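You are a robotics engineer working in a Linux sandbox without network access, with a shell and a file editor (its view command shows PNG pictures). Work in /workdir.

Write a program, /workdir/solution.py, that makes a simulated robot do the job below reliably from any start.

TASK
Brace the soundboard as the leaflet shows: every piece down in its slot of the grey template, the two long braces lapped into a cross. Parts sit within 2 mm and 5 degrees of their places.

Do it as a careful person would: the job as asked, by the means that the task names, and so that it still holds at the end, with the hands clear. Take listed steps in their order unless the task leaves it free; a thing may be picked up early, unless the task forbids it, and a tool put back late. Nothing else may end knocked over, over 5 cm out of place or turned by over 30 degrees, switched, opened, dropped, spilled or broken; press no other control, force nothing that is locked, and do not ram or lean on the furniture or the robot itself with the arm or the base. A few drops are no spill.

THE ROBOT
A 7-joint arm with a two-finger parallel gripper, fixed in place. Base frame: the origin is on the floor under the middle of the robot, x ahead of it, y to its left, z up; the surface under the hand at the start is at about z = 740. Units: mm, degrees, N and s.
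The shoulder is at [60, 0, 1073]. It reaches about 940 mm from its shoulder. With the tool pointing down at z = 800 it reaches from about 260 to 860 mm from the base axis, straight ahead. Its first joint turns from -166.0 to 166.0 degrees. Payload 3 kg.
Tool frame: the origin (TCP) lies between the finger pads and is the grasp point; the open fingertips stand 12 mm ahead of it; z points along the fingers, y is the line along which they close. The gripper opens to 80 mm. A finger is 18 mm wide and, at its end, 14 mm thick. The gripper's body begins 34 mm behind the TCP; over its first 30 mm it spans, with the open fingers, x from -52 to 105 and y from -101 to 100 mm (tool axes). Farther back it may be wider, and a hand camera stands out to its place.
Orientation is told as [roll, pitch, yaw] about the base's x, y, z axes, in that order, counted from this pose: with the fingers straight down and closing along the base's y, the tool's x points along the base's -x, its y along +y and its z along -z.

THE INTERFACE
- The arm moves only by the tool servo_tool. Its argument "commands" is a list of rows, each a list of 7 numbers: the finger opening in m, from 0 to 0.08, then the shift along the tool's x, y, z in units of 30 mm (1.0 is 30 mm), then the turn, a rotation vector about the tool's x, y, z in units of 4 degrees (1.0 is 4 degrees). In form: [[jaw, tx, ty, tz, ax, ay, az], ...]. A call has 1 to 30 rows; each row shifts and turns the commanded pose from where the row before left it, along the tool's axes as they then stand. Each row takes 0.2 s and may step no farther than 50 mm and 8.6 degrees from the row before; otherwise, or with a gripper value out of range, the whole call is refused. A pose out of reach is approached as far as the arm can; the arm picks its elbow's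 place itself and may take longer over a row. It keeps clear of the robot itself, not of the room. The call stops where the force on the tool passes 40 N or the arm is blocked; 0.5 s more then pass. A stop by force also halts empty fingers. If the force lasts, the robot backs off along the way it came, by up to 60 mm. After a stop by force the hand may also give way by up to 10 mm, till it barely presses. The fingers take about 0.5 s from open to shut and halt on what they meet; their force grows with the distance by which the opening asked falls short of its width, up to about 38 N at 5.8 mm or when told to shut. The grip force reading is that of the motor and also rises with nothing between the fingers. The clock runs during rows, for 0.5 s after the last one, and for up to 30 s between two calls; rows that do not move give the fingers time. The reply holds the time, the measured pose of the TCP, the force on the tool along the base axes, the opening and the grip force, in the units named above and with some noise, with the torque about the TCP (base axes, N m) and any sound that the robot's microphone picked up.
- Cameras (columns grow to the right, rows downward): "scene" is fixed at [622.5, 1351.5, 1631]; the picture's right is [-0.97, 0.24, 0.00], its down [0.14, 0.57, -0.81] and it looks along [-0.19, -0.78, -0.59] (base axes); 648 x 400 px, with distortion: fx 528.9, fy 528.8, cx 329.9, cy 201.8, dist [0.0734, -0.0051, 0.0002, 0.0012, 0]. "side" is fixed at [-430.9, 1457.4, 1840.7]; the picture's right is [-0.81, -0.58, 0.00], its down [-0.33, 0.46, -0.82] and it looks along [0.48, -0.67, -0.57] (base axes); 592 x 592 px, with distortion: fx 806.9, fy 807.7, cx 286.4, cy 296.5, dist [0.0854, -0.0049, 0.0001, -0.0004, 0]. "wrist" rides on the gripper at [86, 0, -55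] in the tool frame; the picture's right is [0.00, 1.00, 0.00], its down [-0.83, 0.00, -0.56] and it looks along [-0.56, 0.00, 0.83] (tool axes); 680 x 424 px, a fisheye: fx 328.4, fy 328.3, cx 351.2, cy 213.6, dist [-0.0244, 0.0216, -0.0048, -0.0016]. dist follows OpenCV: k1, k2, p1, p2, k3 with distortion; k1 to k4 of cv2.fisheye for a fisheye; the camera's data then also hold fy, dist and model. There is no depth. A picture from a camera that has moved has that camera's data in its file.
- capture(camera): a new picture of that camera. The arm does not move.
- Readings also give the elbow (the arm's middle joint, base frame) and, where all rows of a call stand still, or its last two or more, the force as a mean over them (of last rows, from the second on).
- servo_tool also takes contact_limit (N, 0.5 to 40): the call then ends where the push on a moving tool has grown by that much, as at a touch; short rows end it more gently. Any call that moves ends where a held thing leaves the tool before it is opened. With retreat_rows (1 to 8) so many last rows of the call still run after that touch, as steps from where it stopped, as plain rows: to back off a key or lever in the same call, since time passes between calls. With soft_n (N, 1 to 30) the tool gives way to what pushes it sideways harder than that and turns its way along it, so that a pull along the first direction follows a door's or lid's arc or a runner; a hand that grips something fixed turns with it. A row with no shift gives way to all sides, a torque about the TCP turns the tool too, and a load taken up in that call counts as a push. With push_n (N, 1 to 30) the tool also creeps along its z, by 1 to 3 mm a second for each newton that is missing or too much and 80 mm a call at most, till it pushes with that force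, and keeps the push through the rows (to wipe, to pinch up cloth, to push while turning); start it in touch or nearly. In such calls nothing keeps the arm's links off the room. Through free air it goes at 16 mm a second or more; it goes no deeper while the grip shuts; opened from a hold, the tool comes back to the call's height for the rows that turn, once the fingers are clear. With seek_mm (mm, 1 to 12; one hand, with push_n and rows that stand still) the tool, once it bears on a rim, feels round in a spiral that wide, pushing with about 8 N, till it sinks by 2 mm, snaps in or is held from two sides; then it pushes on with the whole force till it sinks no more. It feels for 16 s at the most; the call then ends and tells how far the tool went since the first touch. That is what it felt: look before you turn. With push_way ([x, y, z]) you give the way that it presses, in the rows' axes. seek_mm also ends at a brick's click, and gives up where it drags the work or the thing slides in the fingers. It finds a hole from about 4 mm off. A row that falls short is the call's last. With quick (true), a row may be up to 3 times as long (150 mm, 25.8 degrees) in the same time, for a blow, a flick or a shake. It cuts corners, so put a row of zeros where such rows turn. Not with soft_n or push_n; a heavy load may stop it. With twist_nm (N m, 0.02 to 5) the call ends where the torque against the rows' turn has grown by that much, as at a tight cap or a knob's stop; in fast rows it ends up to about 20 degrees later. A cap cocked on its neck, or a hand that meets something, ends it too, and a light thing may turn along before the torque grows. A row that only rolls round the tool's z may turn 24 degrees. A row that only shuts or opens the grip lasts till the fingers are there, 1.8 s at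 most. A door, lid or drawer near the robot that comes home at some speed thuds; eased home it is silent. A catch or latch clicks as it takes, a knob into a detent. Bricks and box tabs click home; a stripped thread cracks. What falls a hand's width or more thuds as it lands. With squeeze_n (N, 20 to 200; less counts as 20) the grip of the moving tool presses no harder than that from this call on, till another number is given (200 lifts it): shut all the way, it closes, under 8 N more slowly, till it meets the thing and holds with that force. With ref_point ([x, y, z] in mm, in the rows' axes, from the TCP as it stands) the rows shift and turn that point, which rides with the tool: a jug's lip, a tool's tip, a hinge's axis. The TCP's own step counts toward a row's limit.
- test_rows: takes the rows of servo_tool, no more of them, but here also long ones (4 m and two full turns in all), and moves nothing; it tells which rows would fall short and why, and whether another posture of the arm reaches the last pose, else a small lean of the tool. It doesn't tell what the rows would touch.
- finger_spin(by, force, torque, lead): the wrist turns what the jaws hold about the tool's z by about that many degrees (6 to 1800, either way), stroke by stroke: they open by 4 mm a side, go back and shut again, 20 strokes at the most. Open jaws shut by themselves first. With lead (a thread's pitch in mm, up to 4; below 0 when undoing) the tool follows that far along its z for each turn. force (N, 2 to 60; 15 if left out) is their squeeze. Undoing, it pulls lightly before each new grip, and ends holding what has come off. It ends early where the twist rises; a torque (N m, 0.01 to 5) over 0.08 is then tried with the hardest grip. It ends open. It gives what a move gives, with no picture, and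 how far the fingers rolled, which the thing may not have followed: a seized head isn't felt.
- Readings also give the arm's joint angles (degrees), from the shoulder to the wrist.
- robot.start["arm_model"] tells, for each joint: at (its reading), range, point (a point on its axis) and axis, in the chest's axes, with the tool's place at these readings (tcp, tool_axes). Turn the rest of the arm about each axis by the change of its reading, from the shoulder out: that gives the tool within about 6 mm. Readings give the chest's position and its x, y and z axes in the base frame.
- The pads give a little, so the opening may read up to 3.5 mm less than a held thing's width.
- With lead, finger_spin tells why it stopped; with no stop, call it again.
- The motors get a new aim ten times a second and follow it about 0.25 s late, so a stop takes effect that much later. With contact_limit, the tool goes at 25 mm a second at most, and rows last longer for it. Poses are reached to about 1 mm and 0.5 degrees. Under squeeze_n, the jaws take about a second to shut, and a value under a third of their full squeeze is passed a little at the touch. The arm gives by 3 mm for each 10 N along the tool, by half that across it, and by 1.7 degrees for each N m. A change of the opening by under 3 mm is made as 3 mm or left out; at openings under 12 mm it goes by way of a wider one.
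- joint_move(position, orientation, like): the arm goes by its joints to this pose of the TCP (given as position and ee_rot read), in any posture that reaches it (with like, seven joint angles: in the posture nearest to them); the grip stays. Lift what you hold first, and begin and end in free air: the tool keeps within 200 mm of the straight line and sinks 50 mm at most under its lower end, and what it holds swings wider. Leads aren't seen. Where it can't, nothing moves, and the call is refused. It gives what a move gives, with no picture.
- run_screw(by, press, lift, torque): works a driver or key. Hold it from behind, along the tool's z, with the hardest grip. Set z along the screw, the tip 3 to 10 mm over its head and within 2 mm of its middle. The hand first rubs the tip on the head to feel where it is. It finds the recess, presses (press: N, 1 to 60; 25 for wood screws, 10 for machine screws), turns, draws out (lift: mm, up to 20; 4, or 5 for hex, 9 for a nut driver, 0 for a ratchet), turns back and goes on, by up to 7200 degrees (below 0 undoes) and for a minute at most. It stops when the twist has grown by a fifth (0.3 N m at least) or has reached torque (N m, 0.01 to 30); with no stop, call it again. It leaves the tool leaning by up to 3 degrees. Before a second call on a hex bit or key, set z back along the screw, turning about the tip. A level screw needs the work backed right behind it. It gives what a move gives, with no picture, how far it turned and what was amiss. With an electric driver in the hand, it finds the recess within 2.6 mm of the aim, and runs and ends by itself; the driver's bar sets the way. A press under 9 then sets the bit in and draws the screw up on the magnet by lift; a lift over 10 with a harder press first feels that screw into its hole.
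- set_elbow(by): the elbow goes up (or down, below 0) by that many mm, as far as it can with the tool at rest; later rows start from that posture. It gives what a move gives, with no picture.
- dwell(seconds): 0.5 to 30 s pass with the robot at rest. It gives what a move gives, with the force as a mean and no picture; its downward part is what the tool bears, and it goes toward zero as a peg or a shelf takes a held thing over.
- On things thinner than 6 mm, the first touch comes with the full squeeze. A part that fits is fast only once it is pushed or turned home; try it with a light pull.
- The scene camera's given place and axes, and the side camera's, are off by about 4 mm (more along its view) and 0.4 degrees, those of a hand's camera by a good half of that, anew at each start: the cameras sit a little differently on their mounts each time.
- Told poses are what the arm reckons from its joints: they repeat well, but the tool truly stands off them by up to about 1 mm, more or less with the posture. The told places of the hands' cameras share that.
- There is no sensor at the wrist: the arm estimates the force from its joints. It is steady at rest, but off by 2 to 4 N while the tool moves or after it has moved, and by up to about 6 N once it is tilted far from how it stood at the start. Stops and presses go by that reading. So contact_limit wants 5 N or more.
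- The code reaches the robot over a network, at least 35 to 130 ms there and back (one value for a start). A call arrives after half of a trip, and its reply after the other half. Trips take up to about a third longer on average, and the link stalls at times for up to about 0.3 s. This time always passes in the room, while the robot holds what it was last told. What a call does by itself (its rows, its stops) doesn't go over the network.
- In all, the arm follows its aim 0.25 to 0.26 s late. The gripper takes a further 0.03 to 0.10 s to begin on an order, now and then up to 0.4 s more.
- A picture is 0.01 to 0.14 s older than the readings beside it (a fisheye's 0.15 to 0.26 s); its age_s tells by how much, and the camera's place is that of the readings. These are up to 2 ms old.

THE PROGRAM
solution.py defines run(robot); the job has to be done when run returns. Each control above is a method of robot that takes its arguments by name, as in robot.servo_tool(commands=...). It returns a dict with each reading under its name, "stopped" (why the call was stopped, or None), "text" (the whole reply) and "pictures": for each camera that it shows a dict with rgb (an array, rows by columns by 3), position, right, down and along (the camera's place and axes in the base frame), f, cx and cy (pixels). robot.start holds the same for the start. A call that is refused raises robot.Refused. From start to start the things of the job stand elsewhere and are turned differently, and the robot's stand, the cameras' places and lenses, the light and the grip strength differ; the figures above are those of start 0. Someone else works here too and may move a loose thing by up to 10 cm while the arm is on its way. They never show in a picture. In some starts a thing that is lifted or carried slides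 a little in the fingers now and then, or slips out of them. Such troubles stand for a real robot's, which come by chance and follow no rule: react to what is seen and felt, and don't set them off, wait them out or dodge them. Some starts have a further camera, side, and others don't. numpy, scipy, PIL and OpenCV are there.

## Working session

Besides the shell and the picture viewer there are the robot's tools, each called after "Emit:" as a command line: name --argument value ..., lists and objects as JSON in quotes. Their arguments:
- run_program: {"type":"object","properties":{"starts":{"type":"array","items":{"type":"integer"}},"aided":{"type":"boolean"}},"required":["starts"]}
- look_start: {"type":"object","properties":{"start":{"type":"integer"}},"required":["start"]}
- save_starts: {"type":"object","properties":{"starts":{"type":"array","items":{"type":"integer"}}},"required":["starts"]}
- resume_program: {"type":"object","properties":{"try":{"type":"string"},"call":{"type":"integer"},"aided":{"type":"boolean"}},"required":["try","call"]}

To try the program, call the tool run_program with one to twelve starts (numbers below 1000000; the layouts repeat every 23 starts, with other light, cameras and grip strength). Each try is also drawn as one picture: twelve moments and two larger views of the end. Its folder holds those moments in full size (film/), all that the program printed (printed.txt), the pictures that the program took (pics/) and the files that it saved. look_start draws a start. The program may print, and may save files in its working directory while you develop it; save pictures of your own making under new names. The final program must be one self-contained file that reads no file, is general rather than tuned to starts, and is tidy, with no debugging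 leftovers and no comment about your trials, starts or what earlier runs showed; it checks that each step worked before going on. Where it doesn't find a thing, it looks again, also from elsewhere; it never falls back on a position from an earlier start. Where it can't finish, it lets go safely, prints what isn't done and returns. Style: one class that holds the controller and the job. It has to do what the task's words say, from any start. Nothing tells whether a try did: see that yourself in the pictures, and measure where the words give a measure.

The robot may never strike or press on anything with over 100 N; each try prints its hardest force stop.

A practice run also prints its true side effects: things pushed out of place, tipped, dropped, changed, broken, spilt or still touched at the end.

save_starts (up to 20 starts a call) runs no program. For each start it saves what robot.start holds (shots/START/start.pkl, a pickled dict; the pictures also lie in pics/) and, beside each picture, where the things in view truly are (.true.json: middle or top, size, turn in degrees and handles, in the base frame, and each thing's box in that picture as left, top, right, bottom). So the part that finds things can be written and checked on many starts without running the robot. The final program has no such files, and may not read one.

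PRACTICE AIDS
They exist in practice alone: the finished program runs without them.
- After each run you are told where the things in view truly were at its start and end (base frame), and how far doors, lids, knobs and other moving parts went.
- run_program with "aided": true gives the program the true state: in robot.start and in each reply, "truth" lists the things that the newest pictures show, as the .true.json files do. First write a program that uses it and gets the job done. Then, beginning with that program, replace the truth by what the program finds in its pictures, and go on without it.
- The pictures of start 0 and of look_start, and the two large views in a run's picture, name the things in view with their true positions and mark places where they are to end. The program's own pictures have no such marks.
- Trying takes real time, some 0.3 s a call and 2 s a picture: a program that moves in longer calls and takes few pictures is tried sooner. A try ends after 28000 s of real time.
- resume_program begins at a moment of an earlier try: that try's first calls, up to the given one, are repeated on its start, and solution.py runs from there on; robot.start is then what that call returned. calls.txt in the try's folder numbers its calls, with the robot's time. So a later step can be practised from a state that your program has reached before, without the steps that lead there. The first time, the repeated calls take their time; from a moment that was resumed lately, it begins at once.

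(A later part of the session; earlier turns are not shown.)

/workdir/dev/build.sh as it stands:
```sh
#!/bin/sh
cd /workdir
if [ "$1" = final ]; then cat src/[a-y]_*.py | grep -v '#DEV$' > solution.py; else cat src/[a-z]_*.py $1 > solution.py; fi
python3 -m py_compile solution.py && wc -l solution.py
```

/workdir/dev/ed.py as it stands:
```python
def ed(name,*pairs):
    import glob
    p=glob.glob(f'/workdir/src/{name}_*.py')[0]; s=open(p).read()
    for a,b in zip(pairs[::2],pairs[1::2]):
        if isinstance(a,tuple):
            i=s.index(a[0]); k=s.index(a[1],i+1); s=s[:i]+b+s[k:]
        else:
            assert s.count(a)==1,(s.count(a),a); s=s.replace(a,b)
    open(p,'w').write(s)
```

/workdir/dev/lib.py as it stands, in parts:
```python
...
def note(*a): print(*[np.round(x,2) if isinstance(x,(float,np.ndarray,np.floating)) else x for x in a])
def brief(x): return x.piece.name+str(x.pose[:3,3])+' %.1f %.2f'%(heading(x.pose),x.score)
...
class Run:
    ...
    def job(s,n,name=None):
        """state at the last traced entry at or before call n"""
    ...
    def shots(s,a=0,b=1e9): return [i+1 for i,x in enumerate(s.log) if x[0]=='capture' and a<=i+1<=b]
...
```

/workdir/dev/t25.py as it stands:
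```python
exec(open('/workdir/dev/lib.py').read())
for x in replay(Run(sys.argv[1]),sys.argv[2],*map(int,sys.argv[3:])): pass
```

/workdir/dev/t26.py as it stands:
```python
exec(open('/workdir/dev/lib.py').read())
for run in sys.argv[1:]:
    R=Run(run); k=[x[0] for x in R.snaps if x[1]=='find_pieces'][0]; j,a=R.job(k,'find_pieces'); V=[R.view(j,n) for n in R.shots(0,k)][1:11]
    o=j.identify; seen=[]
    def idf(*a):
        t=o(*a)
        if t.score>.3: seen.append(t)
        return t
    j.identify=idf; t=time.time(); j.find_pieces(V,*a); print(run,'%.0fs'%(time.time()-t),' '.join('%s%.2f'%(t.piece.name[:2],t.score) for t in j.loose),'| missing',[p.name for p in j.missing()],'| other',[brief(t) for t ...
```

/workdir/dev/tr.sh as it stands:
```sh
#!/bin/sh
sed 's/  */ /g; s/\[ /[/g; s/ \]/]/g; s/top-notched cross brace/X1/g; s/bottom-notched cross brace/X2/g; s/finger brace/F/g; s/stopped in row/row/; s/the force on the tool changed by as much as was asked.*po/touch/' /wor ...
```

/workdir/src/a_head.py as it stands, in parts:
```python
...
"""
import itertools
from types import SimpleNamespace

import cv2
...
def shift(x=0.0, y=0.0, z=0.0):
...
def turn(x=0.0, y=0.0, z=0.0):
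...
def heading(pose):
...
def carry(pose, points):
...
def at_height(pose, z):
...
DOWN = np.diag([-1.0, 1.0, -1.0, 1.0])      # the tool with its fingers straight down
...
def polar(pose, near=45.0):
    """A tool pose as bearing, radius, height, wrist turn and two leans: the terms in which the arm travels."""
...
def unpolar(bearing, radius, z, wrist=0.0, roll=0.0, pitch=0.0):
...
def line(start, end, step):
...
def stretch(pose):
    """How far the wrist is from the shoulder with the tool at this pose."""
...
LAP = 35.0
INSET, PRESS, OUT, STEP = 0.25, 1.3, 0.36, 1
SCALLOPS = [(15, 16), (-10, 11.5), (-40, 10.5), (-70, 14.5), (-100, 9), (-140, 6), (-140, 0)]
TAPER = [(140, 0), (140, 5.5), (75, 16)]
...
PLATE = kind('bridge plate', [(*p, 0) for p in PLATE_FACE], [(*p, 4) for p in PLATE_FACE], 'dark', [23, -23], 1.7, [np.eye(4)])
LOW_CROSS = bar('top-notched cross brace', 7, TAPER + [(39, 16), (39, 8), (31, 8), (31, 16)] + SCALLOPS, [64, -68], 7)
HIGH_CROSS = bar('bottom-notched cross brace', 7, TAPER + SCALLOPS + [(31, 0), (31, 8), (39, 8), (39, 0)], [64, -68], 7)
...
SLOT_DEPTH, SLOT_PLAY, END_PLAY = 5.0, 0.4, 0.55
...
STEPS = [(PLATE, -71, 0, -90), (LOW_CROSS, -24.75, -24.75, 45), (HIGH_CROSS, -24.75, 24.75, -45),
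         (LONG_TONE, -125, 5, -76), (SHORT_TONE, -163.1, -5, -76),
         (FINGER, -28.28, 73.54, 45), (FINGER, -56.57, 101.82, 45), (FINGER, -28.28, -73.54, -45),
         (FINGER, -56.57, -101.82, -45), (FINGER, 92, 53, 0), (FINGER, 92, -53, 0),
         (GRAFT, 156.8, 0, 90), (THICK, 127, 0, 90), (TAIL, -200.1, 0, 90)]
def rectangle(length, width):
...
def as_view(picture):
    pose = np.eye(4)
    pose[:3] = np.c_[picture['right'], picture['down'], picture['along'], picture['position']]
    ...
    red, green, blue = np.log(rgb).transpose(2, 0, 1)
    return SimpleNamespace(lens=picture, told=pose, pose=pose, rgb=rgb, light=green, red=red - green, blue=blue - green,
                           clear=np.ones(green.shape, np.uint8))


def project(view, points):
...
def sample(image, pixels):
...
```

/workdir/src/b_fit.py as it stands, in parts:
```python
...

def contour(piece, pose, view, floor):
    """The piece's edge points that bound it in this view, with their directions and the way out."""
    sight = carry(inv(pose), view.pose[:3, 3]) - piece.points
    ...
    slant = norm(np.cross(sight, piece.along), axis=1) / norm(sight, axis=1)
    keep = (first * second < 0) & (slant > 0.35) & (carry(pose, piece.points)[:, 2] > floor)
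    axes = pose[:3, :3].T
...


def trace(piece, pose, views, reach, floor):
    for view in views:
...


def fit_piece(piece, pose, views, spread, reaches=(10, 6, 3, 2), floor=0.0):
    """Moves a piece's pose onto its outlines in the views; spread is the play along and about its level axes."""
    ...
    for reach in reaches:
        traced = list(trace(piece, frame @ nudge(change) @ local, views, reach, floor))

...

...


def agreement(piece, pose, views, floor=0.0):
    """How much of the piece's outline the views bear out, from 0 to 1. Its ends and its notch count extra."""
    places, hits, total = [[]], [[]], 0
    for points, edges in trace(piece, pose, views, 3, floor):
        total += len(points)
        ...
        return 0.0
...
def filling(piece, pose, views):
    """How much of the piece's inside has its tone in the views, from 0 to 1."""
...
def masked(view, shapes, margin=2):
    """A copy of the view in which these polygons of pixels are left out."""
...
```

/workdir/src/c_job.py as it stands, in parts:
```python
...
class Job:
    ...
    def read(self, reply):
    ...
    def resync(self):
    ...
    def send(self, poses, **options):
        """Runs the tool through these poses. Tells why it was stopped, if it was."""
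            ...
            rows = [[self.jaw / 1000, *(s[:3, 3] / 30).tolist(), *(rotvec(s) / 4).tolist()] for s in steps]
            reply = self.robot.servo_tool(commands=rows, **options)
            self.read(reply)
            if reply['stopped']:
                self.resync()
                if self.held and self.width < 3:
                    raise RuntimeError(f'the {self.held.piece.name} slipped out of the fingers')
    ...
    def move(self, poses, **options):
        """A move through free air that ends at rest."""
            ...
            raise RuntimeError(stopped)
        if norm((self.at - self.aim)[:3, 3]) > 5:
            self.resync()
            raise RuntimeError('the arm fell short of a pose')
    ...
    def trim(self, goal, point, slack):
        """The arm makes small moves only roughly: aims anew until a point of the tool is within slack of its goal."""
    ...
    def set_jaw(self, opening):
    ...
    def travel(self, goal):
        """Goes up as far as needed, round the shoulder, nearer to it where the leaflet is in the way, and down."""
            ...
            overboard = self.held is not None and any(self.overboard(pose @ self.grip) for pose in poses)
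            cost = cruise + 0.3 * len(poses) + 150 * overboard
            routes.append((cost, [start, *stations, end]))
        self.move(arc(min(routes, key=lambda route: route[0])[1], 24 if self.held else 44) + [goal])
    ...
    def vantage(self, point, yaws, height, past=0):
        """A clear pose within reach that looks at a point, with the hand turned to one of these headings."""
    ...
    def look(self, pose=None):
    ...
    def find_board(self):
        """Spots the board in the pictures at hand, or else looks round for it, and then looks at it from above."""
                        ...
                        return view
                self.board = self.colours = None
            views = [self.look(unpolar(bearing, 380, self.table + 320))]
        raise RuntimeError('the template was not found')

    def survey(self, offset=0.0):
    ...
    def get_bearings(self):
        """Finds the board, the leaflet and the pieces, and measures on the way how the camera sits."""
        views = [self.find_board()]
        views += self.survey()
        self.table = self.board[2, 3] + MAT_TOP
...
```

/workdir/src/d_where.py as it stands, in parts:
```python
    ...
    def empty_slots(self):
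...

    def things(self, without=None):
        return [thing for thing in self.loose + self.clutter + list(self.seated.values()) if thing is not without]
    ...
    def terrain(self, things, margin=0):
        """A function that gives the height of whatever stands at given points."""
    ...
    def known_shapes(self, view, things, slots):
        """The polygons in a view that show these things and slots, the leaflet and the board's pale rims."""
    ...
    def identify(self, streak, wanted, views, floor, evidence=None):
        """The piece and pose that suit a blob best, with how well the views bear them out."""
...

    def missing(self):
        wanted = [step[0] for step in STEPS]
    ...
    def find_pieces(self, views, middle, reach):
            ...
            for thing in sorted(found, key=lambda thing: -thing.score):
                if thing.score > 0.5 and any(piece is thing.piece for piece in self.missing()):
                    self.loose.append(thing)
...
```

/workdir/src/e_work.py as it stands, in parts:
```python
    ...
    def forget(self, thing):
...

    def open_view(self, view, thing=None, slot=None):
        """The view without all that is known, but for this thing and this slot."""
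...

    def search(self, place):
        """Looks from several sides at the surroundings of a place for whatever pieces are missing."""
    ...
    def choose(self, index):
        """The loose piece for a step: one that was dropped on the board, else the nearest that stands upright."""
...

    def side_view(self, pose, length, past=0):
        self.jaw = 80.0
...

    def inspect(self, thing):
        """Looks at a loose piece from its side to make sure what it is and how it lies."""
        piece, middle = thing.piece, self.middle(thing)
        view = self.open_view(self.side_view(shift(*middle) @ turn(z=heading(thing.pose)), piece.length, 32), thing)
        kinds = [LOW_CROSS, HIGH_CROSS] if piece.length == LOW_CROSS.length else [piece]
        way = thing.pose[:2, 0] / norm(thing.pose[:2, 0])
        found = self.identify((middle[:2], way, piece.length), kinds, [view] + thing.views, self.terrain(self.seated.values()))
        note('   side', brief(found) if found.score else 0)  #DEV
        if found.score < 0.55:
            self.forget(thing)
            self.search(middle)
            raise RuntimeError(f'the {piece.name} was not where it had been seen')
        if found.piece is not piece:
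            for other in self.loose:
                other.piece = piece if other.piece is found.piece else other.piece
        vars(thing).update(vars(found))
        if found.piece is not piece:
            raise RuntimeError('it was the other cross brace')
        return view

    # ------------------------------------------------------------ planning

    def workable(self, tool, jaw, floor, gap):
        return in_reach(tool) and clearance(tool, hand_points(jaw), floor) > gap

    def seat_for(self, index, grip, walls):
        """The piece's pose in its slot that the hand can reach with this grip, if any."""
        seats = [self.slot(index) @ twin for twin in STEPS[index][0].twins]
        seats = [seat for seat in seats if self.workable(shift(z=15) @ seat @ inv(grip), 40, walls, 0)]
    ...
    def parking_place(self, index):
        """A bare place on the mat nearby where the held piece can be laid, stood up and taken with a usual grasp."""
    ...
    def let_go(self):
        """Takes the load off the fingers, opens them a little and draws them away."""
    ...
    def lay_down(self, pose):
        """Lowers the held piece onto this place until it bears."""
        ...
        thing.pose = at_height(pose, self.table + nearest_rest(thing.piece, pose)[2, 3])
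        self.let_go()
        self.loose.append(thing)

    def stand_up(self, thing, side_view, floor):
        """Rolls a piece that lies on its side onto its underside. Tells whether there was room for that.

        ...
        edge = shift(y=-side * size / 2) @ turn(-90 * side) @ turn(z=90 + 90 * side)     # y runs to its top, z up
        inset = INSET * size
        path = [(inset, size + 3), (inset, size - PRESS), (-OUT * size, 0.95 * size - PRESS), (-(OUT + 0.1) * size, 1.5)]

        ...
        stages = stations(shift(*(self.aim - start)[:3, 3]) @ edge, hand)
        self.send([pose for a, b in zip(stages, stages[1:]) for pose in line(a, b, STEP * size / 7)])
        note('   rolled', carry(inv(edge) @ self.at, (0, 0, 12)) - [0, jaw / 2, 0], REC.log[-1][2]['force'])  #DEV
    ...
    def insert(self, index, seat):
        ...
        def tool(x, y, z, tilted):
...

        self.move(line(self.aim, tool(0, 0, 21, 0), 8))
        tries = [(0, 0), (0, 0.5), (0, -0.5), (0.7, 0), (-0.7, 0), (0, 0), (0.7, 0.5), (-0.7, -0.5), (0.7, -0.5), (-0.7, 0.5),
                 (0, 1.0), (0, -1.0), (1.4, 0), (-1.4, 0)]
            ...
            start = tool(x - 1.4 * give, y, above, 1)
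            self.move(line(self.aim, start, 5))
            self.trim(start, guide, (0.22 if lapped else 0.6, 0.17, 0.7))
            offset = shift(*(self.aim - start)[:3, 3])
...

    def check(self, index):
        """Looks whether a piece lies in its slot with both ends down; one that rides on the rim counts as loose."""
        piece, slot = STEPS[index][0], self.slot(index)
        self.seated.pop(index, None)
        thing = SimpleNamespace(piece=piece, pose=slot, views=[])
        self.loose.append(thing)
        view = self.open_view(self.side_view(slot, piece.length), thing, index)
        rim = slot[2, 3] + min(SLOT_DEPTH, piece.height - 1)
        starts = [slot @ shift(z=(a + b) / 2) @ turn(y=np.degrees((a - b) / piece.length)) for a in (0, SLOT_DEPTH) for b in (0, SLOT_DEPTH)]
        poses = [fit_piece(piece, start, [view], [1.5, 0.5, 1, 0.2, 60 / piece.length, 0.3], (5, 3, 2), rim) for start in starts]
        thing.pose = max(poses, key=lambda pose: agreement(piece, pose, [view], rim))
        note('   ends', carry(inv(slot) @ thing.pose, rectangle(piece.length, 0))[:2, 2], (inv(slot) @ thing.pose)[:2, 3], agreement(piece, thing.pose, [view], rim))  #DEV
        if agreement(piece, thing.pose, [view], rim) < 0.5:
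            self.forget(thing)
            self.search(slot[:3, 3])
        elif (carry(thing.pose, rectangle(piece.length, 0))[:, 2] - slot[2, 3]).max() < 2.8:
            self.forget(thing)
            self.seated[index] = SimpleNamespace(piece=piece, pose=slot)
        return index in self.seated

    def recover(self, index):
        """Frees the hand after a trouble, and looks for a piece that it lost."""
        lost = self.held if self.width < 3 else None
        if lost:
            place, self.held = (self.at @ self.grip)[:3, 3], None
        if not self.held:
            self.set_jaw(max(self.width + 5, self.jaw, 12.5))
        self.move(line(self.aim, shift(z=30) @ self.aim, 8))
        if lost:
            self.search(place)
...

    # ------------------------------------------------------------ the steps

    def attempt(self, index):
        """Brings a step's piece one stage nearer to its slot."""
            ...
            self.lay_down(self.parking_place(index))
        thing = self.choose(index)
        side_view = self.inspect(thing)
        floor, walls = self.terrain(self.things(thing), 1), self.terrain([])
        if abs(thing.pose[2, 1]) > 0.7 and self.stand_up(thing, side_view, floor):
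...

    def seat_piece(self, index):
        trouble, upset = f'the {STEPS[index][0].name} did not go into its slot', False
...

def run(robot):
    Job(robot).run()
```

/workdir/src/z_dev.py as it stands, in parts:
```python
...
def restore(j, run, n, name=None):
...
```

```bash
cd /workdir/dev; python3 - <<'E'
from ed import ed
ed('a',"INSET, PRESS, OUT, STEP = 0.25, 1.3, 0.36, 1\n","",
 "clear=np.ones(green.shape, np.uint8))","clear=np.ones(green.shape, np.uint8), floor=0.0)")
ed('b',"def contour(piece, pose, view, floor):","def contour(piece, pose, view):",
 "[:, 2] > floor)","[:, 2] > view.floor)",
 "def trace(piece, pose, views, reach, floor):","def trace(piece, pose, views, reach):",
 "contour(piece, pose, view, floor)\n","contour(piece, pose, view)\n",
 "reaches=(10, 6, 3, 2), floor=0.0):","reaches=(10, 6, 3, 2)):",
 "@ local, views, reach, floor))","@ local, views, reach))",
 "def agreement(piece, pose, views, floor=0.0):","def agreement(piece, pose, views):",
 "trace(piece, pose, views, 3, floor)","trace(piece, pose, views, 3)")
ed('c',"""            reply = self.robot.servo_tool(commands=rows, **options)
""","""            try:
                reply = self.robot.servo_tool(commands=rows, **options)
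            except self.robot.Refused as refusal:
                raise RuntimeError(f'a move was refused ({refusal})') from refusal
""",
"""        if norm((self.at - self.aim)[:3, 3]) > 5:
""","""        if norm((self.at - self.aim)[:3, 3]) > 2.5:
            note('   short', (self.at - self.aim)[:3, 3], polar(self.at), stretch(self.aim))  #DEV
            self.send([shift(z=z) @ self.aim for z in (2, 4, 2, 0, 0)])         # the arm catches up only while it moves
        if norm((self.at - self.aim)[:3, 3]) > 5:
""",
"""            cost = cruise + 0.3 * len(poses) + 150 * overboard
""","""            beyond = max(stretch(unpolar(*station)) for station in stations) > 718
            cost = cruise + 0.3 * len(poses) + 150 * overboard + 200 * beyond
""")
ed('d',"""    def things(self""","""    def slot_at(self, thing):
        \"\"\"The empty slot of its own kind in which a piece lies, wholly or in part.\"\"\"
        for index in self.empty_slots():
            local = inv(self.slot(index)) @ thing.pose
            if STEPS[index][0] is thing.piece and (abs(local[:2, 3]) < (20, 3)).all() and abs(local[1, 1]) > 0.997:
                return index
        return None

    def things(self""",
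"""    def missing(self):""","""    def fit_in_slot(self, index, view):
        \"\"\"The pose that suits a piece in its slot best: down in it, or with either end or both riding high.\"\"\"
        piece, best = STEPS[index][0], SimpleNamespace(score=0.0)
        lifts = [(0, 0, 0), (0, 5, 5)] + [(x, 0, 5) for x in (1, 5, 10)] + [(1, 0, 13), (1, 20, 0)] * (piece is HIGH_CROSS)
        for (x, a, b), side in itertools.product(lifts, (1, -1)):
            start = self.slot(index) @ shift(side * x, 0, (a + b) / 2) @ turn(y=side * np.degrees((a - b) / piece.length))
            pose = fit_piece(piece, start, [view], [1.5, 0.5, 1, 0.2, 60 / piece.length, 0.3], (5, 3, 2))
            score = agreement(piece, pose, [view]) * min(filling(piece, pose, [view]) + 0.1, 1) - 0.04 * (a + b > 0)
            if score > best.score:
                best = SimpleNamespace(piece=piece, pose=pose, score=score, level=None, views=[])
        return best

    def is_missing(self, piece):
        return any(other is piece for other in self.missing())

    def missing(self):""",
"thing.score > 0.5 and any(piece is thing.piece for piece in self.missing())","thing.score > 0.5 and self.is_missing(thing.piece)")
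ed('e',("    def open_view(","    def search("),'''    def open_view(self, view, thing=None):
        """The view without all that is known, but for this thing and the slot that it lies in."""
        index = self.slot_at(thing) if thing else None
        view = masked(view, self.known_shapes(view, self.things(thing), [i for i in self.empty_slots() if i != index]))
        if index is not None:
            view.floor = self.slot(index)[2, 3] + min(SLOT_DEPTH, thing.piece.height - 1)
        return view

''',
("    def side_view(","    # ------------------------------------------------------------ planning"),'''    def inspect(self, thing):
        """Looks at a loose piece from its side to make sure what it is and how it lies. Gives the view if it is there."""
        piece, middle, index = thing.piece, self.middle(thing), self.slot_at(thing)
        self.jaw = 80.0
        yaws = [heading(thing.pose) + 90, heading(thing.pose) - 90]
        pose = self.vantage(middle, yaws, 42 + piece.length / 9, 32 if index is None else 0)
        view = self.open_view(self.look(pose), thing) if pose is not None else None
        if view is None:
            found = SimpleNamespace(score=0.0)
        elif index is None:
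            kinds = [LOW_CROSS, HIGH_CROSS] if piece.length == LOW_CROSS.length else [piece]
            way = thing.pose[:2, 0] / norm(thing.pose[:2, 0])
            found = self.identify((middle[:2], way, piece.length), kinds, [view] + thing.views, self.terrain(self.seated.values()))
        else:
            found = self.fit_in_slot(index, view)
        note('   side', brief(found) if found.score else 0)  #DEV
        if found.score < 0.55:
            self.forget(thing)
            return None
        if found.piece is not piece:
            for other in self.loose:
                other.piece = piece if other.piece is found.piece else other.piece
        vars(thing).update(vars(found))
        if found.piece is not piece:
            raise RuntimeError('it was the other cross brace')
        return view

''',
("    def check(self","    # ------------------------------------------------------------ the steps"),'''    def check(self, index):
        """Looks whether a piece lies in its slot with both ends down; one that rides on the rim counts as loose."""
        piece, slot = STEPS[index][0], self.slot(index)
        self.seated.pop(index, None)
        thing = SimpleNamespace(piece=piece, pose=slot, views=[])
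        self.loose.append(thing)
        if self.inspect(thing):
            ends = carry(inv(slot) @ thing.pose, rectangle(piece.length, 0))[:, 2]
            note('   ends', ends[:2], (inv(slot) @ thing.pose)[:2, 3])  #DEV
            if ends.min() < -2:
                self.forget(thing)
            elif ends.max() < (4 if piece is PLATE else 2.8):       # the gap round the sunken plate makes it seem higher
                self.forget(thing)
                self.seated[index] = SimpleNamespace(piece=piece, pose=slot)
        return index in self.seated

    def recover(self):
        """Frees the hand after a trouble, and looks for a piece that it lost."""
        lost = (self.at @ self.grip)[:3, 3] if self.held and self.width < 3 else None
        if lost is not None:
            self.held = None
        if not self.held:
            self.set_jaw(max(self.width + 5, self.jaw, 12.5))
        self.send(line(self.aim, shift(z=30) @ self.aim, 8) + [shift(z=30) @ self.aim])
        self.resync()
        if lost is not None:
            self.search(lost)

''',
"""        thing = self.choose(index)
        side_view = self.inspect(thing)
""","""        if self.restless and self.is_missing(STEPS[index][0]) and self.check(index):
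            return
        thing = self.choose(index)
        side_view = self.inspect(thing)
        if side_view is None:
            self.search(self.middle(thing))
            return
""",
"""            self.let_go()
            self.check(index)
""","""            self.let_go()
            if not self.check(index) and self.is_missing(thing.piece):
                self.search(seat[:3, 3])
                self.restless = True
""",
("    def seat_piece(","def run(robot)"),'''    def persist(self, step, done, tries, trouble):
        """Repeats a step until it is done, freeing the hand after each trouble."""
        upset = self.restless = False
        for count in range(tries):
            if done():
                return
            self.restless = self.restless or upset or count > 2
            try:
                if upset:
                    self.recover()
                upset = False
                step()
            except RuntimeError as error:
                trouble, upset = error, True
        if not done():
            raise RuntimeError(trouble)

    def seat_pieces(self):
        for index in self.empty_slots():
            trouble = f'the {STEPS[index][0].name} did not go into its slot'
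            self.persist(lambda: self.attempt(index), lambda: index in self.seated, 24, trouble)

    def review(self):
        """Looks over the whole board, and closely at each piece that does not show clearly in its slot."""
        self.jaw = 80.0
        facing = heading(self.aim @ DOWN)
        poses = [self.vantage(carry(self.board, (x, 0, 0)), [facing], 150, 25) for x in (-110, 70)]
        views = [self.look(pose) for pose in poses if pose is not None]
        for index, thing in list(self.seated.items()):
            del self.seated[index]
            scores = [agreement(thing.piece, thing.pose, [self.open_view(view, thing)]) for view in views]
            note('   review', index, np.array(scores))  #DEV
            self.seated[index] = thing
            if max(scores, default=0) < 0.55:
                self.check(index)

    def withdraw(self):
        """Puts down whatever the hand still holds and takes it clear of the work."""
        with suppress(RuntimeError):
            self.recover()
            if self.held:
                self.lay_down(self.parking_place(self.empty_slots()[0]))
        with suppress(RuntimeError):
            if self.held:
                self.send(line(self.aim, at_height(self.aim, self.table), 4), contact_limit=8)
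                self.let_go()
        with suppress(RuntimeError):
            bearing, radius, _, wrist, _, _ = polar(self.aim, self.wrist)
            self.travel(unpolar(bearing, min(radius, 520), self.table + 260, np.clip(wrist, -90, 160)))

    def run(self):
        try:
            self.persist(self.get_bearings, lambda: self.bench is not None, 3, None)
            self.seat_pieces()
            with suppress(RuntimeError):
                self.review()
            self.seat_pieces()
        except RuntimeError as error:
            print(f'Not finished: {error}. Not in their slots:', ', '.join(STEPS[i][0].name for i in self.empty_slots()))
        self.withdraw()


''',
"        inset = INSET * size\n        path = [(inset, size + 3), (inset, size - PRESS), (-OUT * size, 0.95 * size - PRESS), (-(OUT + 0.1) * size, 1.5)]",
"        path = [(0.25 * size, size + 3), (0.25 * size, size - 1.5), (-0.36 * size, 0.95 * size - 1.5), (-0.46 * size, 1.5)]",
"STEP * size / 7","size / 6",
"""        self.move(line(self.aim, tool(0, 0, 21, 0), 8))
""","""        self.move(line(self.aim, tool(0, 0, 21, 0), 8))
""",
"""            self.move(line(self.aim, start, 5))
            self.trim(start, guide""","""            self.move(line(self.aim, start, 5), contact_limit=14)
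            self.trim(start, guide""")
ed('a',"import itertools\n","import itertools\nfrom contextlib import suppress\n")
ed('c',"""        views = [self.find_board()]
""","""        self.board = self.colours = None
        self.loose, self.clutter = [], []
        views = [self.find_board()]
""")
E
cd ..; dev/build.sh; cat > dev/t28.py <<'E'
exec(open('/workdir/dev/lib.py').read())
for run in ('021_start0','021_start8'):
    R=Run(run); j,a=R.job(36,'inspect'); V=[R.view(j,n) for n in R.shots(0,33)][11:]
    for i,(p,*_) in enumerate(STEPS):
        th=SimpleNamespace(piece=p,pose=j.slot(i)); out=[]
        for v in V:
            f=j.fit_in_slot(i,j.open_view(v,th))
            if f.score>.45: out.append('%.2f %s'%(f.score,carry(inv(th.pose)@f.pose,rectangle(p.length,0))[:2,2]))
        if out: print(p.name,out)
E
python3 dev/t28.py;  python3 dev/t25.py 021_start8 check | paste - - | cut -c1-140; python3 dev/t25.py 021_start0 check
```

```text
1483 solution.py
top-notched cross brace ['0.83 [-0.05 -0.06]']
long tone bar ['0.51 [-1.18 -1.12]']
finger brace ['0.91 [-0.77 -0.64]']
finger brace ['0.84 [5.06 5.  ]']
finger brace ['0.62 [-1.51 -1.77]']
top-notched cross brace ['0.86 [-0.35 -0.36]']
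long tone bar ['0.77 [5.05 0.38]']
finger brace ['0.65 [-1.32 -1.77]', '0.88 [-1.15 -0.97]']
finger brace ['0.54 [-1.07 -1.38]']
finger brace ['0.66 [5.3  0.78]', '0.72 [-1.88 -2.1 ]']
finger brace ['0.74 [0.04 0.02]']
finger brace ['0.50 [-2.2  -2.22]']
finger brace ['0.51 [-1.32 -1.57]']
neck graft ['0.67 [5.15 5.18]']
63    side bridge plate[505.02  85.98 756.96] 180.0 0.90	   ends [1.44 1.69] [0.02 0.31]
111    side top-notched cross brace[479.72  39.91 755.4 ] -45.0 0.93	   ends [ 0.1 -0.1] [-0.35 -0.51]
168    side bottom-notched cross brace[529.69  40.29 755.6 ] -134.9 0.89	   ends [0.17 0.23] [-0.07 -0.26]
195    side long tone bar[509.28 139.77 755.56] -165.9 0.90	   ends [0.21 0.11] [0.83 0.33]
231    side short tone bar[499.89 177.94 755.61] -166.0 0.88	   ends [0.18 0.23] [0.19 0.42]
254    side finger brace[578.87  43.16 754.7 ] -45.0 0.81	   ends [-0.67 -0.73] [ 0.52 -0.15]
344    side finger brace[606.46  72.41 754.58] -45.0 0.82	   ends [-0.8  -0.85] [-0.63  0.03]
369    side finger brace[431.27  43.27 754.79] -135.0 0.86	   ends [-0.62 -0.59] [ 0.36 -0.01]
391    side finger brace[402.86  71.89 755.26] -134.9 0.85	   ends [-0.1  -0.18] [ 0.19 -0.34]
422    side finger brace[558.01 -77.15 755.05] -90.0 0.87	   ends [-0.43 -0.26] [ 0.48 -0.15]
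52    side bridge plate[405.3  284.08 757.05] 179.1 0.82
   ends [3.18 0.92] [0.06 0.6 ]
```

```bash
cd /workdir/dev; python3 - <<'E'
from ed import ed
ed('b',"""    core = carry(pose, piece.points * [0.9, 0.6, 0.5] + [0, 0, 1])
""","""    inside = carry(pose, piece.points * [0.92, 0.6, 0.85] + [0, 0, 1])
""","project(view, core)[None]","project(view, inside)[None]","toned[sample(view.clear, pixels) > 0]","toned[(sample(view.clear, pixels) > 0) & (inside[:, 2] > view.floor)]")
E
cat > exp9.py <<'E'

def DEV(j):
    restore(j,'021_start8',34,'inspect'); j.read(j.robot.start); j.resync(); j.jaw=80.
    print([j.check(i) for i in range(14)], len(j.loose))
E
cd ..; dev/build.sh dev/exp9.py;  python3 dev/t25.py 021_start8 check | grep -o " [01]\...$" | tr '\n' ' '; python3 dev/t26.py 021_start0 021_start8 | cut -c1-120;
```

```text
1487 solution.py
 0.90  0.95  0.94  0.94  0.93  0.92  0.91  0.96  0.95  0.96 021_start0 7s lo0.93 sh0.92 fi0.91 to0.90 fi0.90 fi0.89 th0.87 fi0.85 ne0.85 fi0.84 bo0.83 fi0.76 ta0.83 br0.72 | missin
021_start8 11s lo0.95 th0.92 fi0.92 fi0.92 sh0.89 fi0.88 bo0.88 fi0.88 fi0.87 ne0.86 to0.85 fi0.83 ta0.89 br0.69 | missi
```

Emit:
resume_program --try "021_start8" --call 34 --aided true

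```text
start 8: the program ran to its end; ended at 115 s after 28 calls; force stops 0; side effects: none; picture: runs/022_start8/film.png
truly, at the start (base frame, mm): top-notched cross brace middle [682.0, 358.0, 748.0], turned -157.0 degrees; bottom-notched cross brace middle [342.0, -387.0, 748.0], turned -87.0 degrees; thick cross bar middle [514.0, -307.0, 748.0], turned 164.0 degrees; long tone bar middle [396.0, 511.0, 747.0], turned -8.0 degrees; short tone bar middle [756.0, 500.0, 747.0], turned 125.0 degrees; finger brace middle [502.0, 358.0, 746.0], turned 82.0 degrees; finger brace middle [436.0, 435.0, 746.0], turned 118.0 degrees; finger brace middle [349.0, 346.0, 746.0], turned -100.0 degrees; finger brace middle [501.0, -484.0, 746.0], turned 175.0 degrees; finger brace middle [696.0, -412.0, 746.0], turned 54.0 degrees; finger brace middle [419.0, -398.0, 746.0], turned -152.0 degrees; flat neck graft middle [658.0, -232.0, 744.0], turned 165.0 degrees; tail block middle [427.0, 319.0, 755.0], turned -63.0 degrees; dark bridge plate middle [586.0, -400.0, 753.0], turned -75.0 degrees
truly, at the end (base frame, mm): top-notched cross brace middle [682.0, 358.0, 748.0], turned -157.0 degrees; bottom-notched cross brace middle [342.0, -387.0, 748.0], turned -87.0 degrees; thick cross bar middle [514.0, -307.0, 748.0], turned 164.0 degrees; long tone bar middle [396.0, 511.0, 747.0], turned -8.0 degrees; short tone bar middle [756.0, 500.0, 747.0], turned 125.0 degrees; finger brace middle [502.0, 358.0, 746.0], turned 82.0 degrees; finger brace middle [436.0, 435.0, 746.0], turned 118.0 degrees; finger brace middle [349.0, 346.0, 746.0], turned -100.0 degrees; finger brace middle [501.0, -484.0, 746.0], turned 175.0 degrees; finger brace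 middle [696.0, -412.0, 746.0], turned 54.0 degrees; finger brace middle [419.0, -398.0, 746.0], turned -152.0 degrees; flat neck graft middle [658.0, -232.0, 744.0], turned 165.0 degrees; tail block middle [427.0, 319.0, 755.0], turned -63.0 degrees; dark bridge plate middle [586.0, -400.0, 753.0], turned -75.0 degrees; bracing leaflet middle [848.0, -74.0, 873.0], turned -90.0 degrees
[False, False, False, False, False, False, False, False, False, False, False, False, False, False] 14
calls 28 cpu 2 seated 0
```

```bash
cd /workdir; dev/tr.sh 022 | grep side | tr '\n' ';'; dev/build.sh
```

```text
2 side bridge plate(505.7 86.5 756.5 180.0)0.02;4 side X1(480.3 40.0 755.3 -45.0)0.00;6 side X2(529.4 40.6 753.5 -135.0)0.10;8 side long tone bar(510.2 140.4 751.8 -166.1)0.00;10 side short tone bar(499.9 178.0 753.0 -166.1)0.01;12 side F(578.5 43.6 755.7 -45.0)0.05;14 side F(606.7 72.1 760.4 -45.0)0.02;16 side F(431.6 43.6 755.4 -135.0)0.04;18 side F(403.9 72.4 755.2 -135.0)0.04;20 side F(558.2 -76.1 754.7 -90.0)0.06;22 side F(452.2 -76.1 760.4 -90.0)0.04;24 side neck graft(508.2 -141.4 757.2 0.0)0.10;26 side thick cross bar(503.3 -111.7 754.8 0.0)0.03;28 side 0;1483 solution.py
```

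Emit:
run_program --starts '[0,14]' --aided true

```text
start 0: the program ran to its end; ended at 989 s after 463 calls; force stops 0; side effects: none; picture: runs/023_start0/film.png
truly, at the start (base frame, mm): top-notched cross brace middle [398.0, 506.0, 748.0], turned -2.0 degrees; bottom-notched cross brace middle [424.0, -21.0, 748.0], turned -2.0 degrees; thick cross bar middle [503.0, -60.0, 748.0], turned 1.0 degrees; long tone bar middle [413.0, 570.0, 747.0], turned 6.0 degrees; short tone bar middle [259.0, 585.0, 747.0], turned -53.0 degrees; finger brace middle [356.0, 607.0, 746.0], turned -177.0 degrees; finger brace middle [598.0, 509.0, 746.0], turned -43.0 degrees; finger brace middle [319.0, 719.0, 746.0], turned -143.0 degrees; finger brace middle [401.0, -245.0, 746.0], turned 103.0 degrees; finger brace middle [496.0, -285.0, 746.0], turned -173.0 degrees; finger brace middle [500.0, -228.0, 746.0], turned 120.0 degrees; flat neck graft middle [308.0, -133.0, 744.0], turned -151.0 degrees; tail block middle [482.0, 654.0, 755.0], turned -92.0 degrees; dark bridge plate middle [505.0, -145.0, 753.0], turned -110.0 degrees
truly, at the end (base frame, mm): top-notched cross brace middle [380.0, 240.0, 763.0], turned -45.0 degrees; bottom-notched cross brace middle [430.0, 240.0, 763.0], turned -135.0 degrees; thick cross bar middle [405.0, 88.0, 763.0], turned 0.0 degrees; long tone bar middle [410.0, 340.0, 762.0], turned 14.0 degrees; short tone bar middle [400.0, 378.0, 762.0], turned -166.0 degrees; finger brace middle [507.0, 271.0, 761.0], turned 135.0 degrees; finger brace middle [478.0, 244.0, 761.0], turned -45.0 degrees; finger brace middle [331.0, 243.0, 761.0], turned -135.0 degrees; finger brace middle [303.0, 271.0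, 761.0], turned -135.0 degrees; finger brace middle [352.0, 123.0, 761.0], turned -90.0 degrees; finger brace middle [458.0, 123.0, 761.0], turned 90.0 degrees; flat neck graft middle [405.0, 58.0, 759.0], turned 0.0 degrees; tail block middle [404.0, 415.0, 770.0], turned -180.0 degrees; dark bridge plate middle [403.0, 286.0, 760.0], turned -90.0 degrees; wooden rest middle [505.0, -145.0, 745.0], turned -20.0 degrees; bracing leaflet middle [752.0, 176.0, 873.0], turned -91.0 degrees
calls 463 cpu 31 seated 14

start 14: the program ran to its end; ended at 1154 s after 585 calls; force stops 0; side effects: none; picture: runs/023_start14/film.png
truly, at the start (base frame, mm): top-notched cross brace middle [291.0, 449.0, 748.0], turned 43.0 degrees; bottom-notched cross brace middle [707.0, 108.0, 748.0], turned 43.0 degrees; thick cross bar middle [820.0, 136.0, 748.0], turned 44.0 degrees; long tone bar middle [420.0, 521.0, 747.0], turned -139.0 degrees; short tone bar middle [337.0, 644.0, 747.0], turned 83.0 degrees; finger brace middle [284.0, 232.0, 746.0], turned -133.0 degrees; finger brace middle [153.0, 469.0, 746.0], turned -68.0 degrees; finger brace middle [199.0, 434.0, 746.0], turned 18.0 degrees; finger brace middle [849.0, 17.0, 746.0], turned -65.0 degrees; finger brace middle [727.0, 40.0, 746.0], turned -85.0 degrees; finger brace middle [603.0, -65.0, 746.0], turned 140.0 degrees; flat neck graft middle [683.0, -76.0, 744.0], turned 150.0 degrees; tail block middle [227.0, 615.0, 755.0], turned -168.0 degrees; dark bridge plate middle [938.0, 72.0, 753.0], turned -45.0 degrees
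truly, at the end (base frame, mm): top-notched cross brace middle [488.0, 262.0, 763.0], turned 0.0 degrees; bottom-notched cross brace middle [523.0, 297.0, 763.0], turned -90.0 degrees; thick cross bar middle [613.0, 171.0, 763.0], turned 45.0 degrees; long tone bar middle [438.0, 353.0, 762.0], turned -121.0 degrees; short tone bar middle [404.0, 373.0, 762.0], turned 59.0 degrees; finger brace middle [551.0, 159.0, 761.0], turned -46.0 degrees; finger brace middle [411.0, 229.0, 761.0], turned -90.0 degrees; finger brace middle [555.0, 373.0, 761.0], turned 0.0 degrees; finger brace middle [626.0, 234.0, 761.0], turned -45.0 degrees; finger brace middle [556.0, 333.0, 761.0], turned 0.0 degrees; finger brace middle [451.0, 229.0, 761.0], turned -90.0 degrees; flat neck graft middle [634.0, 150.0, 759.0], turned 45.0 degrees; tail block middle [382.0, 403.0, 770.0], turned -135.0 degrees; dark bridge plate middle [473.0, 312.0, 757.0], turned -45.0 degrees; bracing leaflet middle [797.0, 480.0, 873.0], turned -44.0 degrees
calls 585 cpu 34 seated 14
```

```bash
cd /workdir; dev/tr.sh 023_start0 | sed -n 7,26p;  for r in 023_start0 023_start14; do echo; dev/tr.sh $r | grep -E "TROUBLE|short \[|lay_down|stand_up|side 0|review" | cut -c1-80 | tr '\n' ';'; done; python3 - <<'E'
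exec(open('/workdir/dev/lib.py').read())
R=Run('023_start0'); last=None
for n in R.shots():
    for t in R.log[n-1][2]['truth']:
        if 'plate' in t['name'] and t['centre']!=last: last=t['centre']; print(n,{k:v for k,v in t.items() if k not in('box','name','size')})
E
```

```text
32 missing []
32 get_bearings -> None
35 side bridge plate(504.0 -146.1 750.9 159.8)0.89
35 inspect bridge plate(504.0 -146.1 750.9 159.8)0.89 -> .
37 along [-0.03 0.21 0.31] 0.05 0.9 dz 0.21
39 trim 0 [-0.48 -0.6 -0.04] [-0.1 0.01 0.01]
41 trim 1 [-0.08 -0.11 0.26] [-0.1 0.01 0.01]
42 width 28.8 30.0 axis 1 [-18.32 490.25 764.5 178.12 0.1 -0.]
43 pick bridge plate(504.0 -146.3 751.1 159.8)0.89 . . . -> None
44 stop: row 23: the held thing left the tool; the commanded pose is now the measured on z=797.5 w=0.0 [0.8, -1.2, 0.5]
44 attempt TROUBLE the bridge plate slipped out of the fingers
55 find_pieces . . 240 -> None
55 missing []
55 recover -> None
57 side bridge plate(481.6 221.6 760.2 175.9)0.94
57 inspect bridge plate(481.6 221.6 760.2 175.9)0.94 -> .
59 along [-0.17 -0.41 -0.22] -0.2 0.85 dz -0.0
61 trim 0 [-0.06 -0.07 0.2] [-0.1 -0.1 -0.23]
62 trim 0 [-0.27 -0.15 0.1] [-0.1 -0.2 -0.23]
63 width 28.8 30.0 axis 1 [29.26 457.47 773.6 -33.36 0.1 -0.1]

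44 attempt TROUBLE the bridge plate slipped out of the fingers;72 lay_down (635.6 -129.3 740.0 179.6) -> None;263 short [-1.96 -0.68 3.77] [-32.97 438.64 796.4 46.47 -0.3 -0.1] 359.48;266 short [-1.55 -0.6 3.13] [-36. 418.39 799.5 138.9 -0.2 0.3] 338.53;270 short [-1.4 -0.23 3.7] [-36. 418.03 777.3 138.9 -0.2 0.3] 343.67;276 short [-1.49 -0.31 3.23] [-35.85 418.63 772.7 138.75 -0.2 0.3] 345.4;292 short [-1.42 -0.79 3.85] [-24.66 510.69 796.3 55.56 0.1 -0.2] 429.98;295 short [-2.01 -0.85 2.84] [-27.68 492.92 799.3 147.38 -0.2 0.2] 412.22;299 short [-1.29 -0.56 3.02] [-27.65 493.32 776.6 147.35 -0.2 0.2] 416.58;306 short [-1.8 -0.97 2.93] [-27.52 493.88 773.6 147.22 -0.2 0.2] 418.02;308 attempt TROUBLE the F slipped out of the fingers;327 stand_up F(435.3 100.1 760.0 86.2)0.89 . . -> True;339 stand_up F(437.1 100.1 760.0 86.3)0.84 . . -> True;456 review 0 [0.15 0.04];458 review 1 [0.73 0.45];458 review 2 [0.8 0.72];458 review 3 [0.96 0.47];458 review 4 [0.94 0.3];458 review 5 [0.83 0.43];458 review 6 [0.84 0.65];458 review 7 [0.89 0.73];458 review 8 [0.87 0.77];458 review 9 [0. 0.88];458 review 10 [0. 0.73];458 review 11 [0. 0.];460 review 12 [0. 0.6];460 review 13 [0.58 0.6];
38 short [0.25 41.46 1.74] [4.82 837.06 798.7 97.15 -10.49 -2.51] 689.51;39 attempt TROUBLE the arm fell short of a pose;44 short [-0.7 3.13 1.92] [2.21 833.82 798.2 46.58 -2.16 -24.71] 697.06;56 short [3.62 -2.39 0.61] [-13.04 710.2 771.1 74.86 -0.75 -24.9] 610.13;61 lay_down (769.8 -119.9 743.1 -119.6) -> None;75 short [-3.61 -2.73 -2.87] [40.93 474.67 786.5 4.57 -0.4 -0.2] 398.28;76 attempt TROUBLE the arm fell short of a pose;82 lay_down (268.3 520.6 739.8 -134.5) -> None;161 attempt TROUBLE the fingers met something on the way to the long tone bar;170 attempt TROUBLE the fingers met something on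 the way to the long tone bar;189 lay_down (397.4 543.4 739.8 41.0) -> None;304 short [-0.14 0.24 2.61] [75.67 496.55 795. -54.97 0.2 0.1] 414.93;326 short [-0.48 -1.03 2.23] [33.12 418.38 809.7 -33.12 -0.1 0.] 336.47;354 short [-1.18 -1.04 2.28] [76.46 659.33 795. 24.74 0. 0.2] 577.29;356 side 0;366 short [0.2 -0.66 3.1] [-24.61 316.45 1062.9 0.31 -0.3 -0.] 299.24;369 short [-0.68 -0.89 3.4] [11.35 315.16 1063.2 0.35 0.2 0.] 299.24;372 short [-1.47 -1.1 2.7] [47.54 314.19 1062.5 -0.04 -0.1 -0.1] 299.24;375 short [-0.98 -1.86 2.4] [83.62 314.05 1062.2 0.08 0.2 -0.] 299.24;378 short [-1.89 -1.53 2.7] [85.65 598.32 1062.5 -0.05 -0. 0.1] 547.45;381 short [-0.96 -0.92 2.4] [57.51 598.71 1062.2 0.19 -0. -0.2] 547.45;384 short [-0.32 -0.07 2.8] [29.49 599.69 1062.6 0.01 -0.1 0.1] 547.45;387 short [-0.5 -0.5 2.8] [1.43 599.49 1062.6 0.17 0.2 -0.1] 547.45;390 short [0.43 -1.09 3.1] [-26.59 600.88 1062.9 0.39 0.2 0.1] 547.45;394 short [-1.95 -2.48 1.97] [76.48 658.03 794.7 24.82 0. 0.1] 577.56;396 side 0;397 short [-1.43 -1.68 1.9] [75.24 629.99 871.7 -63.84 0.1 -0.1] 544.0;400 short [-2.03 -1.78 2.] [75.29 629.74 871.8 26.01 -0.1 0.] 544.0;403 short [-1.23 -1.68 2.2] [75.22 630.04 872. 116.18 -0.1 -0.] 544.0;406 short [-1.73 -2.18 1.6] [75.26 629.43 871.4 206.05 0.1 -0.1] 544.0;410 short [-0.3 -1.06 3.4] [-24.72 316.17 1063.2 0.12 -0. -0.1] 299.24;413 short [-0.58 -1.29 2.8] [11.27 315.18 1062.6 0.23 0.1 -0.2] 299.24;416 short [-0.27 -1.7 3.3] [47.31 314.56 1063.1 -0.01 -0.1 0.] 299.24;419 short [-0.68 -2.06 3.1] [83.56 313.88 1062.9 -0.06 -0.1 -0.] 299.24;422 short [-0.89 -1.63 2.4] [85.55 598.3 1062.2 -0.15 -0.1 -0.] 547.45;425 short [-0.66 -1.92 3.] [57.43 598.03 1062.8 0.07 0.1 0.1] 547.45;428 short [-0.22 -1.97 3.4] [29.33 598.84 1063.2 0.07 0.1 0.] 547.45;431 short [-0.9 -1.6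 3.2] [1.33 599.06 1063. 0.17 -0.1 0.] 547.45;434 short [-0.27 -1.99 3.5] [-26.7 600.65 1063.3 0.5 0.1 0.] 547.45;437 short [-0.34 -2.48 3.39] [40.07 323.57 795.6 -82.97 -0.1 -0.2] 248.63;440 short [-0.36 -2.39 2.38] [45.76 321.05 798.6 1.64 0.1 0.1] 245.16;444 short [-0.59 -2.64 2.56] [45.75 320.7 775.8 1.65 0.1 0.1] 252.65;451 short [-1.18 -2.83 2.57] [46.06 321.51 772.6 1.34 0.1 0.1] 255.13;453 short [-0.21 -1.93 2.64] [15.93 507.81 797.5 119.27 0.1 0.3] 426.35;456 short [-0.67 -1.64 2.93] [17.65 515.47 798. 117.55 0.1 0.3] 434.43;458 short [-0.44 -1.96 2.5] [17.58 515.7 785.1 117.72 0. -4.4] 444.23;465 short [-0.76 -2.16 2.6] [17.68 516.38 800.6 117.72 0. -0.1] 435.11;467 short [-0.38 -2.34 3.33] [17.74 514.57 810.8 27.66 -0.1 -0.1] 431.64;470 short [0.02 -1.43 3.92] [-4.47 640.35 800.7 64.87 0.1 0.] 556.54;473 short [-0.07 -1.37 3.68] [-7.06 627.26 797.2 157.86 -0. 0.2] 544.01;477 short [0.15 -1.28 3.08] [-7.08 627.08 769.9 157.88 -0. 0.2] 547.82;485 short [0.46 -0.7 3.5] [-6.92 625.76 770. 157.72 -0. 0.2] 546.33;487 short [-0.59 -1.36 2.62] [17.24 578.79 794. 27.86 -0.2 0.1] 497.97;490 short [-0.9 -1.39 2.97] [14.63 593.13 794.7 30.07 -0.1 0.2] 512.38;492 short [-0.69 -1.37 3.01] [14.67 594.05 782.5 30.04 0.1 -1.8] 509.33;500 short [-0.37 -1.07 3.2] [14.78 594.77 795.9 29.92 0.1 0.] 513.28;502 short [-0.48 -1.23 2.39] [14.62 592.5 814.3 120.48 -0. 0.1] 508.16;505 short [-0.57 -1.16 2.93] [12.1 754.06 813.9 122.4 0. 0.1] 669.13;508 short [0.22 -0.84 2.76] [9.44 759.49 802.7 35.26 0.1 0.1] 674.67;512 short [-0.55 -0.73 3.15] [9.47 758.83 785. 35.23 0.1 0.] 676.76;517 short [-0.28 -1.09 3.04] [9.47 759.65 776.3 35.23 0.1 0.1] 678.45;519 short [-0.41 -1.64 2.45] [17.59 547.7 800.5 27.61 0.2 0.2] 465.88;522 short [-0.85 -1.3 2.44] [16.47 564.58 800.5 28.73 -0. -0.2] 482.86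;524 short [-0.17 -0.72 2.44] [16.55 566.16 788.2 28.75 0.1 -1.3] 481.75;530 short [-0.58 -1.5 2.8] [16.53 564.75 809.3 28.57 0.1 -0.2] 481.72;532 short [-0.5 -1.19 2.8] [17.18 577.98 828.1 117.92 0.1 0.1] 492.5;535 short [-2.19 -1.74 2.95] [76.33 663.69 805.8 26.77 -0.1 -0.2] 581.33;538 short [-2.05 -1.84 2.76] [75.04 635.43 807.9 116.96 -0.1 0.2] 553.09;542 short [-1.52 -2.03 2.23] [75.01 634.49 802.9 116.49 -0.1 0.2] 552.7;548 short [-1.78 -1.9 2.46] [74.94 637.07 781.4 116.56 -0.1 0.2] 558.18;550 short [-1.49 -2.04 2.77] [47.86 530.42 806.7 177.24 -0. 0.4] 448.56;553 short [-1.07 -1.27 2.7] [51.42 514.11 806.6 173.68 -0. 0.4] 431.58;555 short [-1.46 -1.86 2.71] [51.41 513.95 794.3 173.69 -0. -3.3] 447.0;566 short [-1.33 -1.42 2.4] [51.41 515.73 827.4 173.69 -0. 0.1] 430.92;568 short [-1.13 -1.11 3.42] [51.46 513.94 821. 83.64 -0.1 -0.1] 430.24;571 short [-1.88 -1.19 2.5] [44.24 510.15 912.3 90.86 0. -0.1] 426.58;574 short [-1. -1.26 3.] [24.85 544.06 912.8 110.25 -0.1 -0.1] 459.59;576 review 0 [0.52 0.46];577 short [-1.35 -1.05 3.18] [37.08 515.52 816.2 98.02 -0.1 -0.1] 432.49;579 review 1 [0.85 0.81];579 review 2 [0.96 0.95];579 review 3 [0.95 0.9];579 review 4 [0.94 0.74];579 review 5 [0.89 0.83];579 review 6 [0.81 0.94];579 review 7 [0.96 0.94];579 review 8 [0.85 0.94];579 review 9 [0. 0.82];579 review 10 [0. 0.92];579 review 11 [0. 0.];580 short [-0.98 -0.83 2.79] [14.67 592.11 814.7 120.43 -0.1 -0.1] 508.16;582 review 12 [0. 0.84];582 review 13 [0.85 0.84];1 {'centre': [505.0, -145.0, 753.0], 'yaw': -110.0, 'tilt': 0, 'foot_top_z': [751.0, 755.0]}
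49 {'centre': [481.0, 223.0, 762.0], 'yaw': -94.0, 'tilt': 0, 'foot_top_z': [760.0, 764.0]}
66 {'centre': [395.0, 327.0, 776.0], 'yaw': -90.0, 'tilt': 4, 'foot_top_z': [769.0, 782.0]}
75 {'centre': [636.0, -128.0, 742.0], 'yaw': -90.0, 'tilt': 0, 'foot_top_z': [740.0, 744.0]}
89 {'centre': [404.0, 332.0, 779.0], 'yaw': -90.0, 'tilt': 0, 'foot_top_z': [777.0, 781.0]}
98 {'centre': [403.0, 286.0, 760.0], 'yaw': -90.0, 'tilt': 3, 'foot_top_z': [755.0, 765.0]}
```

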